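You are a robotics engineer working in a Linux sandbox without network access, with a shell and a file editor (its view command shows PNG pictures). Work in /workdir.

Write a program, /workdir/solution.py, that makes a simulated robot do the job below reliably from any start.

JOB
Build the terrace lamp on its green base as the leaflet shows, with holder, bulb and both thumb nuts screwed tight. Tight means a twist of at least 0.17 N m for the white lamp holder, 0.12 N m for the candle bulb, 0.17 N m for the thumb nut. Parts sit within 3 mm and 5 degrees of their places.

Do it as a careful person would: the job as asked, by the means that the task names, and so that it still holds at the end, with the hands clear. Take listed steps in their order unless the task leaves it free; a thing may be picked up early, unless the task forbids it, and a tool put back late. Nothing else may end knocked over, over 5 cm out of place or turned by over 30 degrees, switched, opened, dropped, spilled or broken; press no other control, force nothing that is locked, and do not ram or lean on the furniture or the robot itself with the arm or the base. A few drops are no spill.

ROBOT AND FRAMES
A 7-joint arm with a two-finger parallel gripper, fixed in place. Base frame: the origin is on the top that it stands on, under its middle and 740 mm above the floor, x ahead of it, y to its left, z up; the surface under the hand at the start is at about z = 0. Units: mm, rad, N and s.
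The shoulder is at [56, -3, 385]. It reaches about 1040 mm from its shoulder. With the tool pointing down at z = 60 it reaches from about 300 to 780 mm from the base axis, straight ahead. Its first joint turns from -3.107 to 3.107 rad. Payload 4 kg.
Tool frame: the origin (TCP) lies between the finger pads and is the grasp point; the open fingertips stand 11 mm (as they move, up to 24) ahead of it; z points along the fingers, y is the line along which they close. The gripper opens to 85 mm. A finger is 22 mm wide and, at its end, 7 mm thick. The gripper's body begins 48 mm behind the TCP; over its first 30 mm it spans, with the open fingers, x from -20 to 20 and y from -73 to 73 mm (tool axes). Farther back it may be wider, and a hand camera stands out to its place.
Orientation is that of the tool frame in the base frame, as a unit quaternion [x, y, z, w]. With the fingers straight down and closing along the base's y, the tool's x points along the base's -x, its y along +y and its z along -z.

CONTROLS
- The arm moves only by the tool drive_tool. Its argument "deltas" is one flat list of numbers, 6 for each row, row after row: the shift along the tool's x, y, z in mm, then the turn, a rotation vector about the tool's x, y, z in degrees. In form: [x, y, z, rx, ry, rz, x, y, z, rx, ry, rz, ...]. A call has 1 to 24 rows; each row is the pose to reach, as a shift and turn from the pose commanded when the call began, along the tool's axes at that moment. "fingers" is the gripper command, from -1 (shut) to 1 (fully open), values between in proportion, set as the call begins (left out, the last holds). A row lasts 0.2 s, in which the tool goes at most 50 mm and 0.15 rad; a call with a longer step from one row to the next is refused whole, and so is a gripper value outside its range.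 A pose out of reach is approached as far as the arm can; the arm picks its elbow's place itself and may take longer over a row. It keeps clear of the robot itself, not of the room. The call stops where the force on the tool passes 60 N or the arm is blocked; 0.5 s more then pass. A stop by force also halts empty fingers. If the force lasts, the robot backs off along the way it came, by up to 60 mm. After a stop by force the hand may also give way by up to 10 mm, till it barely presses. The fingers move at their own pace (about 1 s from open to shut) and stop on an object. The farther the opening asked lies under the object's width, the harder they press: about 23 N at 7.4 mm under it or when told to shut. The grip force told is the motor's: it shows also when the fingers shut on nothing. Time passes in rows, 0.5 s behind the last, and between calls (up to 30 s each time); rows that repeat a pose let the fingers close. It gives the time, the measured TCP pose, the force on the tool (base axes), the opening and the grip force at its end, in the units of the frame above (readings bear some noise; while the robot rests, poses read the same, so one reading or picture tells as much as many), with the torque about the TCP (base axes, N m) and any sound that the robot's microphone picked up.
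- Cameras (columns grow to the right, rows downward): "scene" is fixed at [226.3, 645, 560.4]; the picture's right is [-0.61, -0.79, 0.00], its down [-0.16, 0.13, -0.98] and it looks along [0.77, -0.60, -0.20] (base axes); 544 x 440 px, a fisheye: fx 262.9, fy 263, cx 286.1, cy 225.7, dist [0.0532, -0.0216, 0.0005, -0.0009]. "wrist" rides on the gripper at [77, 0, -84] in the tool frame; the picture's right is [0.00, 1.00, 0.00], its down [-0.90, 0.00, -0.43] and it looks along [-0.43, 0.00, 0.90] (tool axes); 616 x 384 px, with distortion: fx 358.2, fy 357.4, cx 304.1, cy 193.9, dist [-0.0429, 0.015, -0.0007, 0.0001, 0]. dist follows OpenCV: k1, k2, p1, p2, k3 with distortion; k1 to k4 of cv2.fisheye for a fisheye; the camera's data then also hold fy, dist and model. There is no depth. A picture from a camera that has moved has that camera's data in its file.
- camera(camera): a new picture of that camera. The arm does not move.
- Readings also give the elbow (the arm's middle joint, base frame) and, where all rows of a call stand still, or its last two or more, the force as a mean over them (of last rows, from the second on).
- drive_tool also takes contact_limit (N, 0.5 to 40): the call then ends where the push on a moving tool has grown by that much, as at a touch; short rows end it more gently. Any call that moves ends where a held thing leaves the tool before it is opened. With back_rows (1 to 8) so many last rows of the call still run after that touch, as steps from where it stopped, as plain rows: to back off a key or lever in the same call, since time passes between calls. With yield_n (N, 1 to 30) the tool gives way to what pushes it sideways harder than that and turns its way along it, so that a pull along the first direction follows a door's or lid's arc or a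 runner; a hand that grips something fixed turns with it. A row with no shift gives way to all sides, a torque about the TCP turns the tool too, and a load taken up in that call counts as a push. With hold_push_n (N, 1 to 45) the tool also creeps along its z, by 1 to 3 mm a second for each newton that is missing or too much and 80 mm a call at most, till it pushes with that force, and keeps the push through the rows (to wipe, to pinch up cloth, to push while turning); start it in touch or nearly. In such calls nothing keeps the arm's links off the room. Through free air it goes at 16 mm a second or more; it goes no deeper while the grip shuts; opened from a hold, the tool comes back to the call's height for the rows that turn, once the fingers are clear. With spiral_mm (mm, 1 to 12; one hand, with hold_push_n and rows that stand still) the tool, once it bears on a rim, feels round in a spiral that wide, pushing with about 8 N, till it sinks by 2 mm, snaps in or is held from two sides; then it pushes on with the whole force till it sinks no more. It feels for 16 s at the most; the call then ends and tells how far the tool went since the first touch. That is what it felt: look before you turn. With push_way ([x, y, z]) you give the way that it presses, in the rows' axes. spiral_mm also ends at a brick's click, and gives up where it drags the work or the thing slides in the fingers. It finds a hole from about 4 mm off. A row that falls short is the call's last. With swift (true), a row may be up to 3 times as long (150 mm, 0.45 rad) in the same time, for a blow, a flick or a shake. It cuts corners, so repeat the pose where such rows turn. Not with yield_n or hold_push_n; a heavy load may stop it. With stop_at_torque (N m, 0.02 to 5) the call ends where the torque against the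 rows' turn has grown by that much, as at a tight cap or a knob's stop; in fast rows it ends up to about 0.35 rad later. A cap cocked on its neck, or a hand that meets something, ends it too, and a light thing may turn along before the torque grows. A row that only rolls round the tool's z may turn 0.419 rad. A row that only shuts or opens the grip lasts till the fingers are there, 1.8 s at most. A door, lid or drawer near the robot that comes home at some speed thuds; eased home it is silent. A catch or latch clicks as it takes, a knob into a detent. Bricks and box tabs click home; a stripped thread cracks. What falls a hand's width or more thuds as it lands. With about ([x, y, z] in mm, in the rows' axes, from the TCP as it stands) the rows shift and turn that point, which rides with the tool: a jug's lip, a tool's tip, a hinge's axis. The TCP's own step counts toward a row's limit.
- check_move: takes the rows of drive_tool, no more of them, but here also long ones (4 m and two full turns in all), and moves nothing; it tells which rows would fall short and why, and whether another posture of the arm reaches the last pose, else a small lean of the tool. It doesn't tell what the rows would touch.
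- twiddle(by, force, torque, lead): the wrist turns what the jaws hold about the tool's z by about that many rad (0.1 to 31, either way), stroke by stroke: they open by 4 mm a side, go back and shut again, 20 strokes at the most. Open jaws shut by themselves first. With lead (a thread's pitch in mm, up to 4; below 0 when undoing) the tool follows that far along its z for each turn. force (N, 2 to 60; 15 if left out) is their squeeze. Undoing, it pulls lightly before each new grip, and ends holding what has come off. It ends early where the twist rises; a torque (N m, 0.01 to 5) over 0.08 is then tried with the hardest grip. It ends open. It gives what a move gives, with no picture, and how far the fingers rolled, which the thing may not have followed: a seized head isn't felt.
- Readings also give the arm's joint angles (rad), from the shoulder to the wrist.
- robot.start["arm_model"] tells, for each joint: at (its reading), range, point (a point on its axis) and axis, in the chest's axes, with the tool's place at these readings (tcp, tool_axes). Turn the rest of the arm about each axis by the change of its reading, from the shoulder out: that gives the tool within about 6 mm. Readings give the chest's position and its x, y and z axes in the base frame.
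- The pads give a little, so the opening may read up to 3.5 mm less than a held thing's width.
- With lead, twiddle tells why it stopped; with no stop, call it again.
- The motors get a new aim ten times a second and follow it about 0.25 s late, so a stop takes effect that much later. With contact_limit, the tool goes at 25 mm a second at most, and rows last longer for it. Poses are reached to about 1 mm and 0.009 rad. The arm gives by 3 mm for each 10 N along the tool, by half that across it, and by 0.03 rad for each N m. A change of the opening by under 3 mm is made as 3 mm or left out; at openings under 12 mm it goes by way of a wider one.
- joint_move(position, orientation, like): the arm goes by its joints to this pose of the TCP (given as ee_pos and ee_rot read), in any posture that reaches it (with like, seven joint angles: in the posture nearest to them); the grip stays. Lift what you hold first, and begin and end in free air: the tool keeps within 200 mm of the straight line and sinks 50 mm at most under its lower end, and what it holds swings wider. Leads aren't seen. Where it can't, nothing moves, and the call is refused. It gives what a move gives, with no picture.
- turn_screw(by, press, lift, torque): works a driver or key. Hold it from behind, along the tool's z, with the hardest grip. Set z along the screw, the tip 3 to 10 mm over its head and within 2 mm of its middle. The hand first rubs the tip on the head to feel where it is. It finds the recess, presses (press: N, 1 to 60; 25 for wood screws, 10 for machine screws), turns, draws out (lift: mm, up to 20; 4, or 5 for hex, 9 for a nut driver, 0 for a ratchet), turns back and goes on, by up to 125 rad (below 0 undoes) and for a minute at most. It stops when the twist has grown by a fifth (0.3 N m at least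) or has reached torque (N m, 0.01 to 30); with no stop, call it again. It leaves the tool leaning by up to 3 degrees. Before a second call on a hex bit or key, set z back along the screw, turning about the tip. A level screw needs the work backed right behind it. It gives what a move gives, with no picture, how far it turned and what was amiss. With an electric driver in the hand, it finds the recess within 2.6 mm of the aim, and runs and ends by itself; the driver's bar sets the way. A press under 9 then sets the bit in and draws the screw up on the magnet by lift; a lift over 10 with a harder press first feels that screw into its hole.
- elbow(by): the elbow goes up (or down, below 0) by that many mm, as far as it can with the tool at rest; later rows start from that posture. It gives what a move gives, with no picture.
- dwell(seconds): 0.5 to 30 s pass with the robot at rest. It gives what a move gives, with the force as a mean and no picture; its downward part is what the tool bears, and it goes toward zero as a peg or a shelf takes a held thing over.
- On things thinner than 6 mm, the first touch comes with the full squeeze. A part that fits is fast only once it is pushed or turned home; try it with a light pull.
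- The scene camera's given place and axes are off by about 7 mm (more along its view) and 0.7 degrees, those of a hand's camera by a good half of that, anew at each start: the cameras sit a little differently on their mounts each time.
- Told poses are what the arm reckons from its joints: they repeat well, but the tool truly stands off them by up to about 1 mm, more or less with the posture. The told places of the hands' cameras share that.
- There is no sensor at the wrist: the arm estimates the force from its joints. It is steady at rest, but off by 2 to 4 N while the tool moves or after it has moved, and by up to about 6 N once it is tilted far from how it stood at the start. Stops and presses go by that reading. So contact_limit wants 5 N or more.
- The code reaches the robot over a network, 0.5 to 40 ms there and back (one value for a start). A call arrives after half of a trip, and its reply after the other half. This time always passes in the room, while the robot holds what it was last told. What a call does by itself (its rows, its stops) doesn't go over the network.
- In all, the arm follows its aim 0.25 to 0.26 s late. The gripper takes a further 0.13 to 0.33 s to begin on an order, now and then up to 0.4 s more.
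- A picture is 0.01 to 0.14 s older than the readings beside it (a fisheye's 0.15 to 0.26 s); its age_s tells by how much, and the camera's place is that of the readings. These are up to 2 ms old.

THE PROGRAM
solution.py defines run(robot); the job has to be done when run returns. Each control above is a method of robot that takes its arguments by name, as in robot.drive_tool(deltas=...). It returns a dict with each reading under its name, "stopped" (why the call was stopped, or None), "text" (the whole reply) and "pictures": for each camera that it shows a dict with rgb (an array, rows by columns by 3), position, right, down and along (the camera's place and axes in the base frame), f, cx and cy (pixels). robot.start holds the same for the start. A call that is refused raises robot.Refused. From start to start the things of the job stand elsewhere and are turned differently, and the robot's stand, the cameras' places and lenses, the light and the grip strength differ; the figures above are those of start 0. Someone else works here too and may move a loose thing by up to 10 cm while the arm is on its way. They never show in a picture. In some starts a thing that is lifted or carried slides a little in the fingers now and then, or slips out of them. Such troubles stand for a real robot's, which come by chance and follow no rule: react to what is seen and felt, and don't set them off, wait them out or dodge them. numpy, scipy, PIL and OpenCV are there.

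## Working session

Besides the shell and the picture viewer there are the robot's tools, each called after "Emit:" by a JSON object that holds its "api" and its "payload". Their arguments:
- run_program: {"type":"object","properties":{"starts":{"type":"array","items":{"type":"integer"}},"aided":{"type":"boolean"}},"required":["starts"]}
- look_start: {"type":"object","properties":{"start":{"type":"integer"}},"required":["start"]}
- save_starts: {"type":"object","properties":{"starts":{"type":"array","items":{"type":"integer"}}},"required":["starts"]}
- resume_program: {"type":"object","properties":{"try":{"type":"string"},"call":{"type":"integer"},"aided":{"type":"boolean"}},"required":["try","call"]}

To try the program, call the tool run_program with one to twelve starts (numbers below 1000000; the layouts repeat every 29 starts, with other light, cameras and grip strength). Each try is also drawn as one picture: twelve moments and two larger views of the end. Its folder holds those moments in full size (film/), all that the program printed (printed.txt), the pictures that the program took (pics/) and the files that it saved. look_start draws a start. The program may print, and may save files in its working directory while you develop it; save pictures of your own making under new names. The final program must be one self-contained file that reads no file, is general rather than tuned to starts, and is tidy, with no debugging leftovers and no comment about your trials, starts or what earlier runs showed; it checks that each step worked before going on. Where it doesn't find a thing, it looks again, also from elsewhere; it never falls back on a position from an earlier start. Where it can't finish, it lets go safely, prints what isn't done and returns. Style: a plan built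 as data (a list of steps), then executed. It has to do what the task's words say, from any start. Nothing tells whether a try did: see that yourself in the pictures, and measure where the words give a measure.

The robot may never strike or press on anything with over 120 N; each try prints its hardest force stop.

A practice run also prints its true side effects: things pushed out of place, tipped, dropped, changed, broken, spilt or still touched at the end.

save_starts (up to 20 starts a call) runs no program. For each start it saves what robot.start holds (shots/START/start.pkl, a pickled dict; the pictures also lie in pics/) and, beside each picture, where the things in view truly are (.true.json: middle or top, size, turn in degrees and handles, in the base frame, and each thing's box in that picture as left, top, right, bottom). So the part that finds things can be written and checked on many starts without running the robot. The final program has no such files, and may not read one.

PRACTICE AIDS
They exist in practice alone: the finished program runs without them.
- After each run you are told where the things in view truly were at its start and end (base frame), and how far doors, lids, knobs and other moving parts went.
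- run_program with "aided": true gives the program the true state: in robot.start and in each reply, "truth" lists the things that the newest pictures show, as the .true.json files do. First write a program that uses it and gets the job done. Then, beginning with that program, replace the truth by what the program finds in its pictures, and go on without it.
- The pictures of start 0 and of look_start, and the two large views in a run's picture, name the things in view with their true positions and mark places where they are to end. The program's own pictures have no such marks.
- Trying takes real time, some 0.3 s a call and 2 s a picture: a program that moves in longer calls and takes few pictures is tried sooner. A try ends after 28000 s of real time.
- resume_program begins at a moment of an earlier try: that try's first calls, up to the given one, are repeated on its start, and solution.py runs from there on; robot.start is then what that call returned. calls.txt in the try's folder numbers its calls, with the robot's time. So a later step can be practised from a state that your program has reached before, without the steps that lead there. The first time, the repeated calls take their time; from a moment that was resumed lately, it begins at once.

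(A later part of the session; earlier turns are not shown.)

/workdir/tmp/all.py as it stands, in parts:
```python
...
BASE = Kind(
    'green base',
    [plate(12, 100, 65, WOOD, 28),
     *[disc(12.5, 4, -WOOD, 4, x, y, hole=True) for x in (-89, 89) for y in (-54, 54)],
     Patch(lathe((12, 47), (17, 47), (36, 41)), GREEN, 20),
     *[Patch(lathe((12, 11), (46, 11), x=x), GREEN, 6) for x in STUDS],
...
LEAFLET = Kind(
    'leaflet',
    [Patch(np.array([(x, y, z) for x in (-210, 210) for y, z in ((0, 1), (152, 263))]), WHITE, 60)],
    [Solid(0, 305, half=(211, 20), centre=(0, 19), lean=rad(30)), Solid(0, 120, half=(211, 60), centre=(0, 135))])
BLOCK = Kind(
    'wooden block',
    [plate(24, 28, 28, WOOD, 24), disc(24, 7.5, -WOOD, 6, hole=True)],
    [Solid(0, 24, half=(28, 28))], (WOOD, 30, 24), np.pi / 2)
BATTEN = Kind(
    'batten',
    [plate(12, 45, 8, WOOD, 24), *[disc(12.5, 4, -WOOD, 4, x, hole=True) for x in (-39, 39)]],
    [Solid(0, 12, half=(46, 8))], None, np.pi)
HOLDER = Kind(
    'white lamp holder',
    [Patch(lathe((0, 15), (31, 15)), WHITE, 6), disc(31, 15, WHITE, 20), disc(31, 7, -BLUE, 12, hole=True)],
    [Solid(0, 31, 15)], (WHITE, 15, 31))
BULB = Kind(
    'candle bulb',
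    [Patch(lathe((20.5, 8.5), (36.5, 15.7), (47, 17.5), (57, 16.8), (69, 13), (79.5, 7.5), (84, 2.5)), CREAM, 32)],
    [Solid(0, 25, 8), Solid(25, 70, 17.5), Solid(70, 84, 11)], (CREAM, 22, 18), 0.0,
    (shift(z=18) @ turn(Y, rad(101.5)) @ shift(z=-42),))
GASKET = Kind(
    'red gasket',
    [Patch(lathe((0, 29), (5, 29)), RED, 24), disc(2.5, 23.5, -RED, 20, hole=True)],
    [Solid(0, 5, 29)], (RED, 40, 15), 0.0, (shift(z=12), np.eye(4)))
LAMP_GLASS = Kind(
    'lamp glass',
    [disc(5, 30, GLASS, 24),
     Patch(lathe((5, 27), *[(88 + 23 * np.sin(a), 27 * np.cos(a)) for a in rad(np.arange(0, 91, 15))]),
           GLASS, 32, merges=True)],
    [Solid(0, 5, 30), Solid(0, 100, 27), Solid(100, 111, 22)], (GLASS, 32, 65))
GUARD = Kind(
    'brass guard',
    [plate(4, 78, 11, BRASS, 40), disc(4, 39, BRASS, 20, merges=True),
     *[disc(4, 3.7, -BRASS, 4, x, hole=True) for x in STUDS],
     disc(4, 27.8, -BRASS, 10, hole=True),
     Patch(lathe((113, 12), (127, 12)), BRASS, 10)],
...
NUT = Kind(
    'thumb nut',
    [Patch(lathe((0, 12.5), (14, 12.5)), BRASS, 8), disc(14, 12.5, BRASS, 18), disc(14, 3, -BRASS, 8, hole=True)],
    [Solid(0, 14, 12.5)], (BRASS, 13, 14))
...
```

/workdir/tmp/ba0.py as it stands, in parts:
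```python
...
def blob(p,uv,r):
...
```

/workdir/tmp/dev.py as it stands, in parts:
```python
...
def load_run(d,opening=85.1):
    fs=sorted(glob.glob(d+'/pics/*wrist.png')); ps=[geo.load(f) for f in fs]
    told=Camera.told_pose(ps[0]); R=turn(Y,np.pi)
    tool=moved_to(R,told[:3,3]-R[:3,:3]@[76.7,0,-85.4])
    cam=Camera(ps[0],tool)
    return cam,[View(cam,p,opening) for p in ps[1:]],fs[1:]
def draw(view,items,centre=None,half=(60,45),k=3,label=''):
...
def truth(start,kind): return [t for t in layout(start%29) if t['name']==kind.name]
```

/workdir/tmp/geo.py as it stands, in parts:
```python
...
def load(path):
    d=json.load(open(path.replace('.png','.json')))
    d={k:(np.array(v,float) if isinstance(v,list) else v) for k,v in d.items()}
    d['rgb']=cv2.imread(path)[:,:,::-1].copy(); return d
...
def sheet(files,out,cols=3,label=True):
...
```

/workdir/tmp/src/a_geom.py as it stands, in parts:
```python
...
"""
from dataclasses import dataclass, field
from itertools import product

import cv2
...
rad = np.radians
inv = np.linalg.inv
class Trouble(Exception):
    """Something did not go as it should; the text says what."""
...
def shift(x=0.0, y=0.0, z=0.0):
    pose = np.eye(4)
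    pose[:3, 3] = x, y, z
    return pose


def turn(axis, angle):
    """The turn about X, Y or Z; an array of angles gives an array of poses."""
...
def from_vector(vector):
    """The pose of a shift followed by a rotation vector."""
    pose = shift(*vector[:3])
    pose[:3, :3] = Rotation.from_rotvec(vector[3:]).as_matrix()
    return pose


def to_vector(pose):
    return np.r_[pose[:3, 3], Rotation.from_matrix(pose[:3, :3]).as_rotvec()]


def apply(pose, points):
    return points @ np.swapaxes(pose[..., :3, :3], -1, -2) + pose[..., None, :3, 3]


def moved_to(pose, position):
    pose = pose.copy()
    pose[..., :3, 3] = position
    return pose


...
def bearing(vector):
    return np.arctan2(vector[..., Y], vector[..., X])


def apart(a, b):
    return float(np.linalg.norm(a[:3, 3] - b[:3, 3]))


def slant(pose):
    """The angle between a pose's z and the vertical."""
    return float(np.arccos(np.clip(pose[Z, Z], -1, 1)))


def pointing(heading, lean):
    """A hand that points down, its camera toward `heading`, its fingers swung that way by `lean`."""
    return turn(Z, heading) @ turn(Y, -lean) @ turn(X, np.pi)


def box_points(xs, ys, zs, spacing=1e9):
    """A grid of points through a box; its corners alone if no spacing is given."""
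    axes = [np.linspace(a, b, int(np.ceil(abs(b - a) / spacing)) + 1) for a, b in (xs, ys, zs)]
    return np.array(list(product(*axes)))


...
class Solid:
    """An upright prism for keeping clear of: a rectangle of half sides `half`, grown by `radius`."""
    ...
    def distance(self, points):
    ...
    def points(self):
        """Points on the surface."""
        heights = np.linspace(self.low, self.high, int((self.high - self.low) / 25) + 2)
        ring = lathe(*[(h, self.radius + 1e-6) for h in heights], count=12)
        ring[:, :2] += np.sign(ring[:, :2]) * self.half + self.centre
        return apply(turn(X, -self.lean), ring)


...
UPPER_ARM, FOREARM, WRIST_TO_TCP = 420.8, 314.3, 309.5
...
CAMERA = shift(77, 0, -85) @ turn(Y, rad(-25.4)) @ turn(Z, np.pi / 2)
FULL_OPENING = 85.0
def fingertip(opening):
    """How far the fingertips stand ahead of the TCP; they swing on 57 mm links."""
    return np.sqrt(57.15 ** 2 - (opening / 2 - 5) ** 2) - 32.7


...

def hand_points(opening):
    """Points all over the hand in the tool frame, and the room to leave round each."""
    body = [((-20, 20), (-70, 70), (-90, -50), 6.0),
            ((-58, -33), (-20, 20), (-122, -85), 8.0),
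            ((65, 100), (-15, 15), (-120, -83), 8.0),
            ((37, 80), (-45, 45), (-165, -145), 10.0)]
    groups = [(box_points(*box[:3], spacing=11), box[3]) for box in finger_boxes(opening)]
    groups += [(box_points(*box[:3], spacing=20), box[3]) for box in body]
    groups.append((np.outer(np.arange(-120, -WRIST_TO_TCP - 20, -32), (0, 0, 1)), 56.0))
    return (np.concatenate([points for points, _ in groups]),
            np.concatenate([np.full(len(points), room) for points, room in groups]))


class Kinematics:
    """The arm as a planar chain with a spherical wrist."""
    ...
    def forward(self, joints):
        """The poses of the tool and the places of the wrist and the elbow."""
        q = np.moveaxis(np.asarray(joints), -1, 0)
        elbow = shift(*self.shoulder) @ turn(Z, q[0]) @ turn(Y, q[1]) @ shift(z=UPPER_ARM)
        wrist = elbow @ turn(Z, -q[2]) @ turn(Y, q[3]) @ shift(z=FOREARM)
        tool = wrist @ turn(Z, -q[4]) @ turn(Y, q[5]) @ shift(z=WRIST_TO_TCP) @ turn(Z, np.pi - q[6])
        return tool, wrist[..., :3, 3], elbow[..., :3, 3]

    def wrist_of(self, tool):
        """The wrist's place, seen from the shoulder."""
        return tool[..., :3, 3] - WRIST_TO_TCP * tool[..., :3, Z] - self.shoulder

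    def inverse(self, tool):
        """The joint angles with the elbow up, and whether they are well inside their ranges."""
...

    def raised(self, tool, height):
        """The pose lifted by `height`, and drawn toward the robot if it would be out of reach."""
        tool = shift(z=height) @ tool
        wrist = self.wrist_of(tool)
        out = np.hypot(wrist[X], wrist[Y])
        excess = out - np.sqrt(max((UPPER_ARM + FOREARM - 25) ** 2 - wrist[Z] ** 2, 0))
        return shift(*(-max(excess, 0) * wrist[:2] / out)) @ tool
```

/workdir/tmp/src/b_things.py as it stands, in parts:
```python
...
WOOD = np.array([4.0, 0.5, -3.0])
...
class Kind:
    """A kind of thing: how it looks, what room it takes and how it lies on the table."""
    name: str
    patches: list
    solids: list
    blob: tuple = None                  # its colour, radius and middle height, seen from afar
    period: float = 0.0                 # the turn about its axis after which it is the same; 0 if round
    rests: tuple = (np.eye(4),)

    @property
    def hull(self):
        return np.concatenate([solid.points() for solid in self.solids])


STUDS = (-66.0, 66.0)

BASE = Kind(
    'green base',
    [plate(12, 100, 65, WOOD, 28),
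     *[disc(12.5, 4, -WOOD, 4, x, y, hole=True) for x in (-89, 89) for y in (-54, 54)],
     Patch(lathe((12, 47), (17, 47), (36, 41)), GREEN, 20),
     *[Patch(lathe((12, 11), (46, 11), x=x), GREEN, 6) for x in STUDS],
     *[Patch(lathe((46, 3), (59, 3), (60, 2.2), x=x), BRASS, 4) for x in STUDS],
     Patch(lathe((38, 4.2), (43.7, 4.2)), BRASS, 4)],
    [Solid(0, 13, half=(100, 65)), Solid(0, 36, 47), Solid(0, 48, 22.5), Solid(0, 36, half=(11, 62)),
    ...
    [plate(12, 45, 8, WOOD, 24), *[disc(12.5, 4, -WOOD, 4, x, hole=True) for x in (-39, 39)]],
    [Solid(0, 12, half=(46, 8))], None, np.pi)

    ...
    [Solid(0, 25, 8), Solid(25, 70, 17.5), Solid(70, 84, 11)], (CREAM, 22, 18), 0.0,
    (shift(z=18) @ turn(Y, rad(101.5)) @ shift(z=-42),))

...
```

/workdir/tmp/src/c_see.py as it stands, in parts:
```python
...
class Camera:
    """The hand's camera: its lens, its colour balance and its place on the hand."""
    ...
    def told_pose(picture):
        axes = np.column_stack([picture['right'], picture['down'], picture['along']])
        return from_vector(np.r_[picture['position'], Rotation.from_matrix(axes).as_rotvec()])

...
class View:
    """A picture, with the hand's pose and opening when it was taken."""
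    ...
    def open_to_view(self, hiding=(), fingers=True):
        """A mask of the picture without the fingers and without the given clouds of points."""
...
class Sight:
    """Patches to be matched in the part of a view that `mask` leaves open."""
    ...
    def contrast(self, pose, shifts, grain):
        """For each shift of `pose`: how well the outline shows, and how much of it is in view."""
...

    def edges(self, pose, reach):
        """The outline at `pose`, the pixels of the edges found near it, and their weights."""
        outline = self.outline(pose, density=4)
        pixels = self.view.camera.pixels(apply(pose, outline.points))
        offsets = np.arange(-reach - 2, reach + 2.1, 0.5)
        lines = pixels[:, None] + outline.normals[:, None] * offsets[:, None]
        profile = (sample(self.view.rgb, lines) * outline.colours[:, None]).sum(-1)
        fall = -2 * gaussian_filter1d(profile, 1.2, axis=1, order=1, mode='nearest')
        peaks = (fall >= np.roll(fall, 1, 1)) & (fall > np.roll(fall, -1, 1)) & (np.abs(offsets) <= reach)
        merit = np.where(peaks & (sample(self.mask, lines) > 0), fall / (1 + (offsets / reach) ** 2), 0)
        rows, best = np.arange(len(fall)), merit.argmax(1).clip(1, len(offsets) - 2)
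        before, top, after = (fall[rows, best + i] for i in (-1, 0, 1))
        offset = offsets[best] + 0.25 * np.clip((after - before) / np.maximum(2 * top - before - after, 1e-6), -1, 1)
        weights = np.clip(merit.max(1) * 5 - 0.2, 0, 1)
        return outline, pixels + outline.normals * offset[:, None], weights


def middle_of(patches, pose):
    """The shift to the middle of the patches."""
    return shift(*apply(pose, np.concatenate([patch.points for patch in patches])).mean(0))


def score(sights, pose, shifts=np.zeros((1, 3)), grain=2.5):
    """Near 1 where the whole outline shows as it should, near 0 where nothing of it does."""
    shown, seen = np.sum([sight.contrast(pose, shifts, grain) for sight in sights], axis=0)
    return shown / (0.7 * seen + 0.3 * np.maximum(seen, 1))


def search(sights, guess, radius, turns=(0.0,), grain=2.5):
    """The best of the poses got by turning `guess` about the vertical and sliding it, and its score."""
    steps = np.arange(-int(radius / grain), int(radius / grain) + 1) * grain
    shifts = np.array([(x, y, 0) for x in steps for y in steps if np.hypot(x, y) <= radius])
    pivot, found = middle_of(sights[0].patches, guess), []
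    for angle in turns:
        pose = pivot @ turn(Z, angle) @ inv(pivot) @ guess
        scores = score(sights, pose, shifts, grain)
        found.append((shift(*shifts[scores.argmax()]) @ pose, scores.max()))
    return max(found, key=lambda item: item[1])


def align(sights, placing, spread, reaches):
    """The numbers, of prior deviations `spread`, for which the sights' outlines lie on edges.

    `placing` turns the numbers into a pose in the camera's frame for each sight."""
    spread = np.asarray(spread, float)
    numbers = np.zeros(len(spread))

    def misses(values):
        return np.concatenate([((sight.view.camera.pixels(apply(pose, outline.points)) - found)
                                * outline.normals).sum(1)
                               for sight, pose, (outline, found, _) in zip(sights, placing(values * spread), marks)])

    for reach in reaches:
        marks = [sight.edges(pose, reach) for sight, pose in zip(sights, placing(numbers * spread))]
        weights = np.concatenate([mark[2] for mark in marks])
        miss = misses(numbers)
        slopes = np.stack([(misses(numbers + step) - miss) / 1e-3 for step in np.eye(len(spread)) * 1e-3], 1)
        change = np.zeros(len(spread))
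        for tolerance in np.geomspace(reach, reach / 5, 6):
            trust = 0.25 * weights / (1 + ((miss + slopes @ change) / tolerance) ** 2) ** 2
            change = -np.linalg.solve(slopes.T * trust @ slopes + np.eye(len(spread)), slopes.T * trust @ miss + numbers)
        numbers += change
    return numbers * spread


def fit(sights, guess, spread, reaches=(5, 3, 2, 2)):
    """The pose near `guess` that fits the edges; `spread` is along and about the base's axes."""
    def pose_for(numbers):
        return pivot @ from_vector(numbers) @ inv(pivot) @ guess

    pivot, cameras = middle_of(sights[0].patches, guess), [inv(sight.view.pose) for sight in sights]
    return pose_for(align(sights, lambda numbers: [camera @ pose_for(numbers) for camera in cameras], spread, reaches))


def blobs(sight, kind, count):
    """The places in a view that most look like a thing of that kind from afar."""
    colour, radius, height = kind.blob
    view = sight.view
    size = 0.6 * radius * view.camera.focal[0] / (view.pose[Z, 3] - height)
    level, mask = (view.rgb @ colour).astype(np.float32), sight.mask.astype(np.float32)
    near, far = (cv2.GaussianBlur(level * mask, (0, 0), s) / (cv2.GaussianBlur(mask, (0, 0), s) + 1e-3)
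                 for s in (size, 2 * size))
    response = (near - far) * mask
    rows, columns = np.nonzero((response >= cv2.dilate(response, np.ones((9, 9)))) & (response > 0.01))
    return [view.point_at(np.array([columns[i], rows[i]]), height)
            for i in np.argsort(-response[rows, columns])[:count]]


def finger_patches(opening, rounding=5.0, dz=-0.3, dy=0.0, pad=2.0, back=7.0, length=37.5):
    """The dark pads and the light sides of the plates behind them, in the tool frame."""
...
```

```bash
cd /workdir/tmp/src && python - <<'EOF'
import re
s=open('c_see.py').read()
old=s[s.index('def fit(sights'):s.index('def blobs(')]
new='''def fit(sights, guess, spread, reaches=(5, 3, 2, 2), axes=np.eye(4)):
    """The pose near `guess` that fits the edges; `spread` is along and about the given axes."""
    def pose_for(numbers):
        return pivot @ from_vector(numbers) @ inv(pivot) @ guess

    pivot = moved_to(axes, middle_of(sights[0].patches, guess)[:3, 3])
    cameras = [inv(sight.view.pose) for sight in sights]
    return pose_for(align(sights, lambda numbers: [camera @ pose_for(numbers) for camera in cameras], spread, reaches))


'''
s=s.replace(old,new)
s=s.replace('''    def edges(self, pose, reach):''','''    def share(self, pose):
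        """How much of the outline at `pose` is in view."""
        return self.contrast(pose, np.zeros((1, 3)), 2.5)[1][0]

    def edges(self, pose, reach):''')
open('c_see.py','w').write(s)

s=open('b_things.py').read()
s=s.replace('''
    @property
    def hull(self):
        return np.concatenate([solid.points() for solid in self.solids])
''','''
    @cached_property
    def clouds(self):
        return [solid.points() for solid in self.solids]

    @cached_property
    def hull(self):
        return np.concatenate(self.clouds)
''')
s=s.replace('''STUDS = (-66.0, 66.0)
''','''STUDS = (-66.0, 66.0)
LYING_BULB = shift(z=18) @ turn(Y, rad(101.5)) @ shift(z=-42)

STAND = Kind(
    'stand', [],
    [Solid(0, 105, half=(110, 180), centre=(10, 35)), Solid(0, 2000, 30, centre=(-65, 175)),
     Solid(790, 1000, 115, centre=(-65, 175))])

WALL = Kind('wall', [], [Solid(0, 2000, half=(2000, 100), centre=(0, 100))])
''')
s=s.replace('''    (shift(z=18) @ turn(Y, rad(101.5)) @ shift(z=-42),))''','''    (LYING_BULB, turn(Z, np.pi) @ LYING_BULB))''')
s=s.replace("[Solid(0, 12, half=(46, 8))], None, np.pi)","[Solid(0, 12, half=(46, 8))], (WOOD, 30, 12), np.pi)")
open('b_things.py','w').write(s)
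s=open('a_geom.py').read()
s=s.replace("from dataclasses import dataclass, field\n","from dataclasses import dataclass\nfrom functools import cached_property, lru_cache\n")
s=s.replace("def hand_points(opening):","@lru_cache\ndef hand_points(opening):")
open('a_geom.py','w').write(s)
EOF
cat > d_arm.py <<'EOF'


# ---------------------------------------------------------------- the arm

class Arm:
    """The robot's controls, in terms of poses."""

    def __init__(self, robot):
        self.robot, self.kinematics = robot, Kinematics(robot.start)
        self.note(robot.start)
        self.camera = Camera(robot.start['pictures']['wrist'], self.pose)

    def note(self, reply):
        """Takes in a reply's readings; gives why the call was stopped, or None."""
        self.pose = from_vector(np.r_[reply['ee_pos'], Rotation.from_quat(reply['ee_rot']).as_rotvec()])
        self.joints, self.opening = np.array(reply['joint angles']), reply['width']
        return reply.get('stopped')

    def look(self):
        self.note(self.robot.dwell(seconds=0.5))
        view = View(self.camera, self.robot.camera(camera='wrist')['pictures']['wrist'], self.opening)
        self.pose = view.tool
        return view

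    def rows(self, way, count, **options):
        """Shifts and turns the tool by the vector `way`, in equal rows."""
        rows = np.outer(np.arange(1, count + 1) / count, np.r_[way[:3], np.degrees(way[3:])])
        return self.note(self.robot.drive_tool(deltas=rows.ravel().tolist(), **options))

    def grip(self, opening):
        self.rows(np.zeros(6), 1, fingers=min(2 * opening / FULL_OPENING - 1, 1.0))

    def drive(self, goal, step=25.0, **options):
        """Goes in a straight line, by about `step` a row."""
        way = to_vector(inv(self.pose) @ goal)
        count = max(np.linalg.norm(way[:3]) / step, np.linalg.norm(way[3:]) / 0.08)
        return self.rows(way, min(int(count) + 1, 24), **options)

    def swing(self, joints):
        """Goes by the joints."""
        goal = self.kinematics.forward(joints)[0]
        try:
            return self.note(self.robot.joint_move(
                position=goal[:3, 3].tolist(), orientation=Rotation.from_matrix(goal[:3, :3]).as_quat().tolist(),
                like=joints.tolist()))
        except self.robot.Refused as refusal:
            return str(refusal)

    def revolve(self, pivot, angle, sink=0.0, step=rad(15)):
        """Turns the hand about the vertical through the point `pivot`."""
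        up = self.pose[Z, :3]
        return self.rows(np.r_[-sink * up, angle * up], int(np.ceil(abs(angle) / step)),
                         about=apply(inv(self.pose), pivot)[0].tolist(), swift=True)

    def twiddle(self, angle, pitch, torque):
        return self.note(self.robot.twiddle(by=angle, lead=pitch, torque=torque))
EOF
cat > e_scene.py <<'EOF'


# ---------------------------------------------------------------- what is where

MATCH = 0.62        # the score from which an outline counts as seen
AMPLE = 12.0        # spare room beyond which more does not matter


@dataclass(eq=False)
class Thing:
    kind: Kind
    pose: np.ndarray
    loose: bool = False     # it lies on the table, where someone may move it
    lost: bool = False      # it is no longer where it was

    @property
    def middle(self):
        return middle_of(self.kind.patches, self.pose)[:3, 3]

    @property
    def clouds(self):
        return [apply(self.pose, cloud) for cloud in self.kind.clouds]


def yaw_span(kind, pose):
    """The range of turns about the vertical to search, for a thing that rests like this."""
    return np.pi if slant(pose) > 1 else kind.period


def settle(sights, kind, guess, reaches=(4, 3, 2, 2)):
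    """Fits a thing that keeps its height and its slant."""
    return fit(sights, guess, [3, 3, 0.01, 1e-4, 1e-4, 0.08 if yaw_span(kind, guess) else 1e-4], reaches)


class Scene:
    """The things known so far."""

    def __init__(self):
        self.things = [Thing(STAND, np.eye(4))]

    def add(self, kind, pose, loose=False):
        self.things.append(Thing(kind, pose, loose))
        return self.things[-1]

    def shown(self):
        return [thing for thing in self.things if thing.kind.patches and not thing.lost]

    def sight(self, view, thing):
        """A thing in a view, without what stands in front of it."""
        eye, foot = view.pose[:3, 3], apply(thing.pose, thing.kind.hull)[:, Z].min()
        depth = np.linalg.norm(thing.middle - eye)
        fronts = [cloud for other in self.shown() if other is not thing for cloud in other.clouds
                  if cloud[:, Z].max() > foot + 3 and np.linalg.norm(cloud.mean(0) - eye) < depth]
        return Sight(view, thing.kind.patches, view.open_to_view(fronts))

    def find(self, kind, views, near, radius):
        """The pose of a thing of that kind which is not yet known, or None."""
        known = [cloud for thing in self.shown() for cloud in thing.clouds]
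        sights = [Sight(view, kind.patches, view.open_to_view(known)) for view in views]
        size = kind.blob[1]
        grain, found = max(size / 9, 2.5), [(MATCH, None)]
        for sight in sights:
            places = [place for place in blobs(sight, kind, 4) if np.linalg.norm((place - near)[:2]) < radius]
            for place, rest in product(places, kind.rests):
                turns = np.arange(0, yaw_span(kind, rest) + 1e-3, rad(7.5))
                pose, value = search([sight], shift(*place[:2]) @ rest, 0.8 * size, turns, grain)
                if value > 0.3:
                    pose = settle(sights, kind, pose)
                    found.append((score(sights, pose)[0], pose))
        return max(found, key=lambda item: item[0])[1]

    def refresh(self, view):
        """Follows the loose things that the view shows; gives the set of those that it saw."""
        seen = set()
        for thing in [thing for thing in self.things if thing.loose]:
            sight = self.sight(view, thing)
            if not thing.lost and sight.share(thing.pose) > 0.55:
                pose = settle([sight], thing.kind, search([sight], thing.pose, 6, grain=2)[0])
                thing.lost = score([sight], pose)[0] < 0.5
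                if not thing.lost:
                    thing.pose = pose
                    seen.add(thing)
        for thing in [thing for thing in self.things if thing.lost]:
            pose = self.find(thing.kind, [view], thing.middle, 150)
            if pose is not None:
                thing.pose, thing.lost = pose, False
                seen.add(thing)
        return seen

    def spare(self, points, rooms, without=()):
        """For each cloud of points and each thing: how much more room there is than is asked."""
        rooms, spares = np.broadcast_to(rooms, points.shape[:-1]), []
        for thing in self.things:
            if thing not in without:
                local = apply(inv(thing.pose), points)
                margin = rooms[..., None] + AMPLE
                near = ((local > thing.kind.hull.min(0) - margin) & (local < thing.kind.hull.max(0) + margin)).all(-1)
                spare = np.full(rooms.shape, AMPLE)
                spare[near] = np.min([solid.distance(local[near]) for solid in thing.kind.solids], 0) - rooms[near]
                spares.append(spare.min(-1, initial=AMPLE))
        return np.stack(spares, -1)
EOF
```

```text
(no output)
```

```bash
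cd /workdir/tmp/src && python - <<'EOF'
s=open('a_geom.py').read()
old=s[s.index('    def raised(self'):]
new='''    def raised(self, tool, height):
        """The pose lifted by `height`, and drawn toward the robot if it would be out of reach."""
        tool = tool.copy()
        tool[..., Z, 3] += height
        wrist = self.wrist_of(tool)
        out = np.hypot(wrist[..., X], wrist[..., Y])
        excess = out - np.sqrt(np.maximum((UPPER_ARM + FOREARM - 12) ** 2 - wrist[..., Z] ** 2, 0))
        tool[..., :2, 3] -= (np.maximum(excess, 0) / out)[..., None] * wrist[..., :2]
        return tool
'''
open('a_geom.py','w').write(s.replace(old,new))
s=open('c_see.py').read()
old=s[s.index('def search(sights'):s.index('def align(')]
new='''def search(sights, guess, radius, turns=(0.0,), grain=2.5, axes=np.eye(4)):
    """The best pose got by turning `guess` about the axes' z and sliding it across that, and its score."""
    steps = np.arange(-int(radius / grain), int(radius / grain) + 1) * grain
    shifts = np.array([(x, y) for x in steps for y in steps if np.hypot(x, y) <= radius]) @ axes[:3, :2].T
    pivot, found = moved_to(axes, middle_of(sights[0].patches, guess)), []
    for angle in turns:
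        pose = pivot @ turn(Z, angle) @ inv(pivot) @ guess
        scores = score(sights, pose, shifts, grain)
        found.append((shift(*shifts[scores.argmax()]) @ pose, scores.max()))
    return max(found, key=lambda item: item[1])


'''
s=s.replace(old,new)
s=s.replace('''    """The shift to the middle of the patches."""
    return shift(*apply(pose, np.concatenate([patch.points for patch in patches])).mean(0))''','''    return apply(pose, np.concatenate([patch.points for patch in patches])).mean(0)''')
s=s.replace("middle_of(sights[0].patches, guess)[:3, 3])","middle_of(sights[0].patches, guess))")
open('c_see.py','w').write(s)
s=open('e_scene.py').read()
s=s.replace("middle_of(self.kind.patches, self.pose)[:3, 3]","middle_of(self.kind.patches, self.pose)")
open('e_scene.py','w').write(s)
EOF
cat > f_plan.py <<'EOF'


# ---------------------------------------------------------------- choosing grips and ways

SPINS = turn(Z, rad(np.arange(0, 360, 15)))
HOVER = 150.0       # the height that the hand and its load keep between places


@dataclass(frozen=True)
class Grip:
    """How the pads take an upright part."""
    height: float       # of the gripped spot, over the part's foot
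    inset: float        # of that spot from the fingertips
    edge: float         # of that spot from the lower edge of leaning pads
    width: float        # of the part there
    opening: float      # of the fingers before they shut
    standoff: float     # how far back along the fingers the hand is clear of the part
    leans: tuple        # in degrees, the best first
    asides: tuple = (0.0,)

    def holds(self):
        """The tool's poses in the part's frame, and what each costs."""
        poses = [shift(y=aside, z=self.height) @ pointing(0, rad(lean))
                 @ shift(np.sign(lean) * (11 - self.edge), 0, self.inset - fingertip(self.width))
                 for lean in self.leans for aside in self.asides]
        return np.array(poses), 0.15 * (np.arange(len(poses)) // len(self.asides))


class Planner:
    """Judges poses and ways of the hand by reach and by room."""

    def __init__(self, kinematics, scene):
        self.kinematics, self.scene = kinematics, scene

    def spare(self, joints, opening, without=(), load=np.zeros((0, 3))):
        """For each posture: the spare room toward the table (first) and toward each thing."""
        tool, wrist, elbow = self.kinematics.forward(joints)
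        hand, rooms = hand_points(round(opening))
        forearm = np.moveaxis(np.linspace(wrist, elbow, 6), 0, -2)
        points = np.concatenate([apply(tool, np.r_[hand, load]), forearm], -2)
        rooms = np.r_[rooms, np.full(len(load), 8.0), np.full(6, 55.0)]
        table = (points[..., Z] - rooms).min(-1, keepdims=True, initial=AMPLE)
        return np.concatenate([table, self.scene.spare(points, rooms, without)], -1)

    def cost(self, paths, opening, without=()):
        """For each path of tool poses: how cramped and awkward it is; infinite if it can't be taken."""
        joints, reached = self.kinematics.inverse(paths)
        fine = reached.all(-1) & (np.abs(np.diff(joints, axis=-2)).max((-1, -2), initial=0) < 0.9)
        joints, costs = joints[fine], np.full(fine.shape, np.inf)
        spare = self.spare(joints, opening, without).min(-2)
        awkward = (0.06 * joints[..., 6] ** 2 + 0.2 * joints[..., 4] ** 2 + 0.3 * np.exp(-(joints[..., 5] / 0.3) ** 2)
                   + 0.3 * (joints[..., 3] - 1.4) ** 4).max(-1)
        cramped = ((1 - spare[:, 1:] / AMPLE) ** 2).sum(-1)
        costs[fine] = np.where(spare.min(-1) >= 0, awkward + cramped, np.inf)
        return costs

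    def hover(self, tool, load=np.zeros((0, 3)), level=HOVER):
        """The pose raised until the hand and its load are above `level`."""
        lowest = apply(tool, np.r_[hand_points(40)[0], load])[..., Z].min(-1)
        return self.kinematics.raised(tool, np.maximum(level - lowest, 0))

    def visit_cost(self, tools, grip, without=()):
        """The cost of reaching each pose along the open fingers and leaving it upward with a load."""
        ready = tools @ shift(z=-grip.standoff)
        inward = [self.hover(ready), self.kinematics.raised(ready, 35)]
        inward += [tools @ shift(z=-grip.standoff * part) for part in (1, 0.6, 0.3, 0)]
        upward = [self.kinematics.raised(tools, height) for height in (0, 20, 50, 100, HOVER)]
        return (self.cost(np.stack(inward, -3), grip.opening, without)
                + self.cost(np.stack(upward, -3), grip.width, without)) / 2

    def hold_for(self, thing, grip, place):
        """The best pose of the tool on the thing by which it can also be set at `place`, or None."""
        holds, costs = grip.holds()
        holds = SPINS @ holds[:, None]
        taking = self.visit_cost(thing.pose @ holds, grip, [thing]) + 8 * np.abs((thing.pose @ holds)[..., Z, Y])
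        setting = self.visit_cost(place @ holds, grip, [thing])
        alike = len(turns_alike(thing.kind))
        total = costs[:, None] + taking + np.tile(setting.reshape(len(holds), alike, -1).min(1), alike)
        return holds.reshape(-1, 4, 4)[total.argmin()] if np.isfinite(total.min()) else None

    def route(self, pose, joints, goal, opening, without=(), load=np.zeros((0, 3))):
        """Postures that lead to the goal by the lowest way that is clear, else by the clearest."""
        routes = []
        for level in (0, 200, 260, 330, 400):
            stops = [joints]
            for stop in (self.hover(pose, load, level), self.hover(goal, load, level), goal):
                if apart(stop, pose) > 1 or stop is goal:
                    end = self.kinematics.inverse(stop)[0]
                    change = np.abs(end - stops[-1])
                    if change.max() > 1e-3:
                        stops += list(np.linspace(stops[-1], end, int(change[:6].max() / 0.9) + 2)[1:])
            path = np.concatenate([np.linspace(a, b, 14)[1:] for a, b in zip(stops, stops[1:] + stops[-1:])])
            spare = self.spare(path, opening, without, load).min(-1)
            routes.append((spare.min() - min(spare[0], spare[-1], 8), stops[1:]))
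            if routes[-1][0] >= -0.5:
                break
        return max(routes, key=lambda item: item[0])[1]


def turns_alike(kind):
    """The turns about its axis that leave a thing as it is."""
    return SPINS[::round(kind.period / rad(15)) or 1]
EOF
cat > g_job.py <<'EOF'


# ---------------------------------------------------------------- doing the job

class Builder:
    """The actions that the plan is made of."""

    def __init__(self, robot):
        self.arm, self.scene = Arm(robot), Scene()
        self.kinematics = self.arm.kinematics
        self.planner = Planner(self.kinematics, self.scene)
        self.base = None
        self.load = None        # the thing in the hand
        self.in_hand = None     # its pose in the tool frame

    # moving about

    def load_points(self):
        return apply(self.in_hand, self.load.kind.hull) if self.load else np.zeros((0, 3))

    def travel(self, goal):
        arm = self.arm
        for joints in self.planner.route(arm.pose, arm.joints, goal, arm.opening, [self.load], self.load_points()):
            expect_no(arm.swing(joints))

    def overview(self, azimuth, lean):
        """A view of the table from high up, or None if the hand has no room there."""
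        joints = np.array([np.clip(azimuth, rad(-125), rad(70)), 0.12, 0, 1.65, 0, np.pi - 1.77 - lean, 0])
        if self.planner.spare(joints, self.arm.opening).min() < 0:
            return None
        self.travel(self.kinematics.forward(joints)[0])
        return self.arm.look()

    def aiming_at(self, point, distance, lean=0.0):
        """The tool's poses all round a point from which the camera looks at it."""
        hand = SPINS @ pointing(0, lean)
        return shift(*point) @ hand @ inv(moved_to(np.eye(4), (CAMERA @ shift(z=distance))[:3, 3]))

    # finding the things

    def survey(self):
        views = self.find_base()
        azimuth = bearing(self.base.pose[:3, 3] - self.kinematics.shoulder)
        views += [self.overview(azimuth + side, rad(12)) for side in rad([30, 0, -30])]
        views += self.close_views()
        self.calibrate(views)
        self.find_leaflet(views)
        views += filter(None, [self.overview(azimuth + side, rad(33)) for side in rad([-30, 0, 30])])
        for kind in (GUARD, BLOCK, BATTEN, GASKET, HOLDER, NUT, NUT, BULB, LAMP_GLASS):
            pose = self.scene.find(kind, views, self.base.middle, 520)
            if pose is not None:
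                self.scene.add(kind, pose, loose=kind not in (BLOCK, BATTEN))
        self.views = views

    def find_base(self):
        home = bearing(self.kinematics.wrist_of(self.arm.pose))
        expect_no(self.arm.drive(shift(z=120) @ self.arm.pose))
        for side in rad([0, 35, -35, 70, -70, 105, -105]):
            view = self.overview(home + side, rad(12))
            pose = view and self.scene.find(BASE, [view], self.kinematics.shoulder, 900)
            if pose is not None:
                self.base = self.scene.add(BASE, pose)
                return [view]
        raise Trouble('the green base is nowhere to be seen')

    def close_views(self):
        """Views of the base from four sides."""
        tools = self.aiming_at(self.base.pose[:3, 3], 300)
        joints, reached = self.kinematics.inverse(tools)
        views = []
        for roll in rad([135, 45, -45, -135]):
            self.travel(tools[np.where(reached, np.abs(joints[:, 6] - roll), np.inf).argmin()])
            views.append(self.arm.look())
        return views

    def calibrate(self, views):
        bases = [Sight(view, BASE.patches, view.open_to_view()) for view in views]
        bases = [sight for sight in bases if sight.share(self.base.pose) > 0.4]
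        fingers = [Sight(view, finger_patches(view.opening), view.open_to_view(fingers=False)) for view in views]
        self.base.pose = calibrate(self.arm.camera, bases, fingers, self.base.pose)
        if score(bases, self.base.pose, grain=1.5)[0] < MATCH:
            raise Trouble('the views of the green base do not agree')

    def find_leaflet(self, views):
        """The leaflet stands along one of the base's long sides, and the wall behind it."""
        sights = [Sight(view, LEAFLET.patches, view.open_to_view()) for view in views]
        guesses = [self.base.pose @ turn(Z, side) @ shift(x, 180) for side in (0, np.pi) for x in (-150, 0, 150)]
        found = [search(sights, guess, 100, rad(np.arange(-12, 13, 3)), 10) for guess in guesses]
        best = int(np.argmax([value for _, value in found]))
        leaflet = self.scene.add(LEAFLET, fit(sights, found[best][0], [10, 10, 1, 1e-4, 1e-4, 0.05], (10, 6, 4, 3)))
        if score(sights, leaflet.pose)[0] < 0.4:
            raise Trouble('the leaflet is nowhere to be seen')
        back = apply(inv(guesses[best]) @ leaflet.pose, box_points((-210, 210), (195, 195), (0, 0)))[:, Y].max()
        self.scene.add(WALL, guesses[best] @ shift(y=back))


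def expect_no(stop):
    if stop:
        raise Trouble(stop)
EOF
cat > ../z_survey.py <<'EOF'


def run(robot):
    import pickle, time
    np.set_printoptions(precision=2, suppress=True, linewidth=200)
    b = Builder(robot); t = time.process_time()
    b.survey()
    cam = b.arm.camera
    pickle.dump(dict(things=[(x.kind.name, x.pose) for x in b.scene.things], told=cam.told_mount, mount=cam.mount), open('scene.pkl', 'wb'))
    have = [x.kind.name for x in b.scene.things]
    print('missing', [k.name for k in (GUARD, BLOCK, BATTEN, GASKET, HOLDER, NUT, BULB, LAMP_GLASS) if have.count(k.name) < 1 + (k is NUT)], b.base.pose[:2, 3], round(time.process_time() - t))
EOF
cat > ../build.sh <<'EOF'
#!/bin/sh
cd /workdir; cat tmp/src/*.py $@ > solution.py; python -m pyflakes solution.py 2>/dev/null; python -c "import ast;ast.parse(open('solution.py').read())"; wc -l solution.py
EOF
chmod +x ../build.sh; ../build.sh tmp/z_survey.py
```

```text
948 solution.py
```

Emit:
{"api": "run_program", "payload": {"starts": [0,4], "aided": true}}

```text
start 0: the program ran to its end; ended at 65 s after 35 calls; force stops 0; side effects: none; picture: runs/034_start0/film.png
truly, at the start (base frame, mm): red gasket middle [690.0, -280.0, 15.0], turned 90.0 degrees; lamp glass middle [364.0, -319.0, 56.0], turned -83.0 degrees; brass guard middle [211.0, -258.0, 64.0], turned 129.0 degrees; white lamp holder middle [563.0, -100.0, 16.0], turned -125.0 degrees; candle bulb middle [684.0, -44.0, 18.0], turned -129.0 degrees; thumb nut middle [328.0, -221.0, 7.0], turned -56.0 degrees; thumb nut middle [482.0, -96.0, 7.0], turned -131.0 degrees; leaflet middle [610.0, -515.0, 133.0], turned 172.0 degrees
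truly, at the end (base frame, mm): red gasket middle [690.0, -280.0, 15.0], turned 90.0 degrees; lamp glass middle [364.0, -319.0, 56.0], turned -83.0 degrees; brass guard middle [211.0, -258.0, 64.0], turned 129.0 degrees; white lamp holder middle [563.0, -100.0, 16.0], turned -125.0 degrees; candle bulb middle [684.0, -44.0, 18.0], turned -129.0 degrees; thumb nut middle [328.0, -221.0, 7.0], turned -56.0 degrees; thumb nut middle [482.0, -96.0, 7.0], turned -131.0 degrees
missing [] [ 509.42 -219.95] 22

start 4: the program ran to its end; ended at 61 s after 34 calls; force stops 0; side effects: none; picture: runs/034_start4/film.png
truly, at the start (base frame, mm): red gasket middle [310.0, 180.0, 15.0], turned -90.0 degrees; lamp glass middle [495.0, -21.0, 56.0], turned 22.0 degrees; brass guard middle [829.0, 136.0, 64.0], turned -111.0 degrees; white lamp holder middle [501.0, 269.0, 16.0], turned 91.0 degrees; candle bulb middle [352.0, -121.0, 18.0], turned 134.0 degrees; thumb nut middle [700.0, 228.0, 7.0], turned -32.0 degrees; leaflet middle [537.0, 432.0, 133.0], turned 4.0 degrees
truly, at the end (base frame, mm): red gasket middle [310.0, 180.0, 15.0], turned -90.0 degrees; lamp glass middle [495.0, -21.0, 56.0], turned 22.0 degrees; brass guard middle [829.0, 136.0, 64.0], turned -111.0 degrees; white lamp holder middle [501.0, 269.0, 16.0], turned 91.0 degrees; candle bulb middle [352.0, -121.0, 18.0], turned 134.0 degrees; thumb nut middle [700.0, 228.0, 7.0], turned -32.0 degrees; thumb nut middle [634.0, 153.0, 7.0], turned -104.0 degrees; leaflet middle [537.0, 432.0, 133.0], turned 4.0 degrees
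missing [] [490.11 119.45] 19
```

```bash
cd /workdir/tmp && cat > t8.py <<'EOF'
from dev import *
import pickle
KINDS={k.name:k for k in (STAND,WALL,BASE,LEAFLET,BLOCK,BATTEN,HOLDER,BULB,GASKET,LAMP_GLASS,GUARD,NUT)}
def load_scene(d):
    S=pickle.load(open(d+'/scene.pkl','rb')); sc=Scene(); sc.things=[Thing(KINDS[n],p,KINDS[n] in (HOLDER,BULB,GASKET,LAMP_GLASS,GUARD,NUT)) for n,p in S['things']]
    return S,sc
if __name__=='__main__':
  ims=[]
  for d in sorted(glob.glob('/workdir/runs/034*')):
    s=int(d.split('start')[1]); cam,views,fs=load_run(d); S,sc=load_scene(d); cam.told_mount=S['told']; cam.mount=S['mount']
    for v,f in zip(views,fs): v.tool=cam.told_pose(geo.load(f))@inv(cam.told_mount)
    print(to_vector(inv(cam.told_mount)@cam.mount)*[1,1,1,57.3,57.3,57.3], to_vector(inv(CAMERA)@cam.mount)*[1,1,1,57.3,57.3,57.3])
    for t in sc.things:
        T=truth(s,t.kind)
        if T and t.loose:
            c=apply(t.pose,np.array([[0,0,42. if t.kind is BULB else 0]]))[0]; print('  ',t.kind.name,min([(c-x['centre'])[:2] for x in T],key=np.linalg.norm))
    for v in views[-7:-4]:
        ims.append(draw(v,[(t.kind.patches,t.pose) for t in sc.shown()]+[(finger_patches(85.1),v.tool,v.open_to_view(fingers=False))],k=1))
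  geo.sheet(ims,'/workdir/tmp/a.png',3)
EOF
python t8.py
```

```text
[ 2.32 -1.77  5.09 -0.6   0.02  0.07] [ 2.37 -1.22  4.75 -0.73 -0.01  0.16]
   brass guard [-0.97 -0.  ]
   red gasket [-0.1  -0.19]
   white lamp holder [-0.65  0.09]
   thumb nut [-0.81 -0.16]
   thumb nut [-1.4  -0.49]
   candle bulb [-0.17  0.03]
   lamp glass [ 0.11 -0.18]
[ 2.73 -5.13  2.39 -0.22 -0.2  -0.16] [ 2.67 -4.6   2.21 -0.32 -0.19 -0.23]
   brass guard [ 0.22 -1.13]
   red gasket [-1.04 -0.18]
   white lamp holder [0.62 0.16]
   thumb nut [-65.81 -75.11]
   thumb nut [0.56 0.24]
   candle bulb [0.21 0.05]
   lamp glass [ 0.1  -0.62]
```

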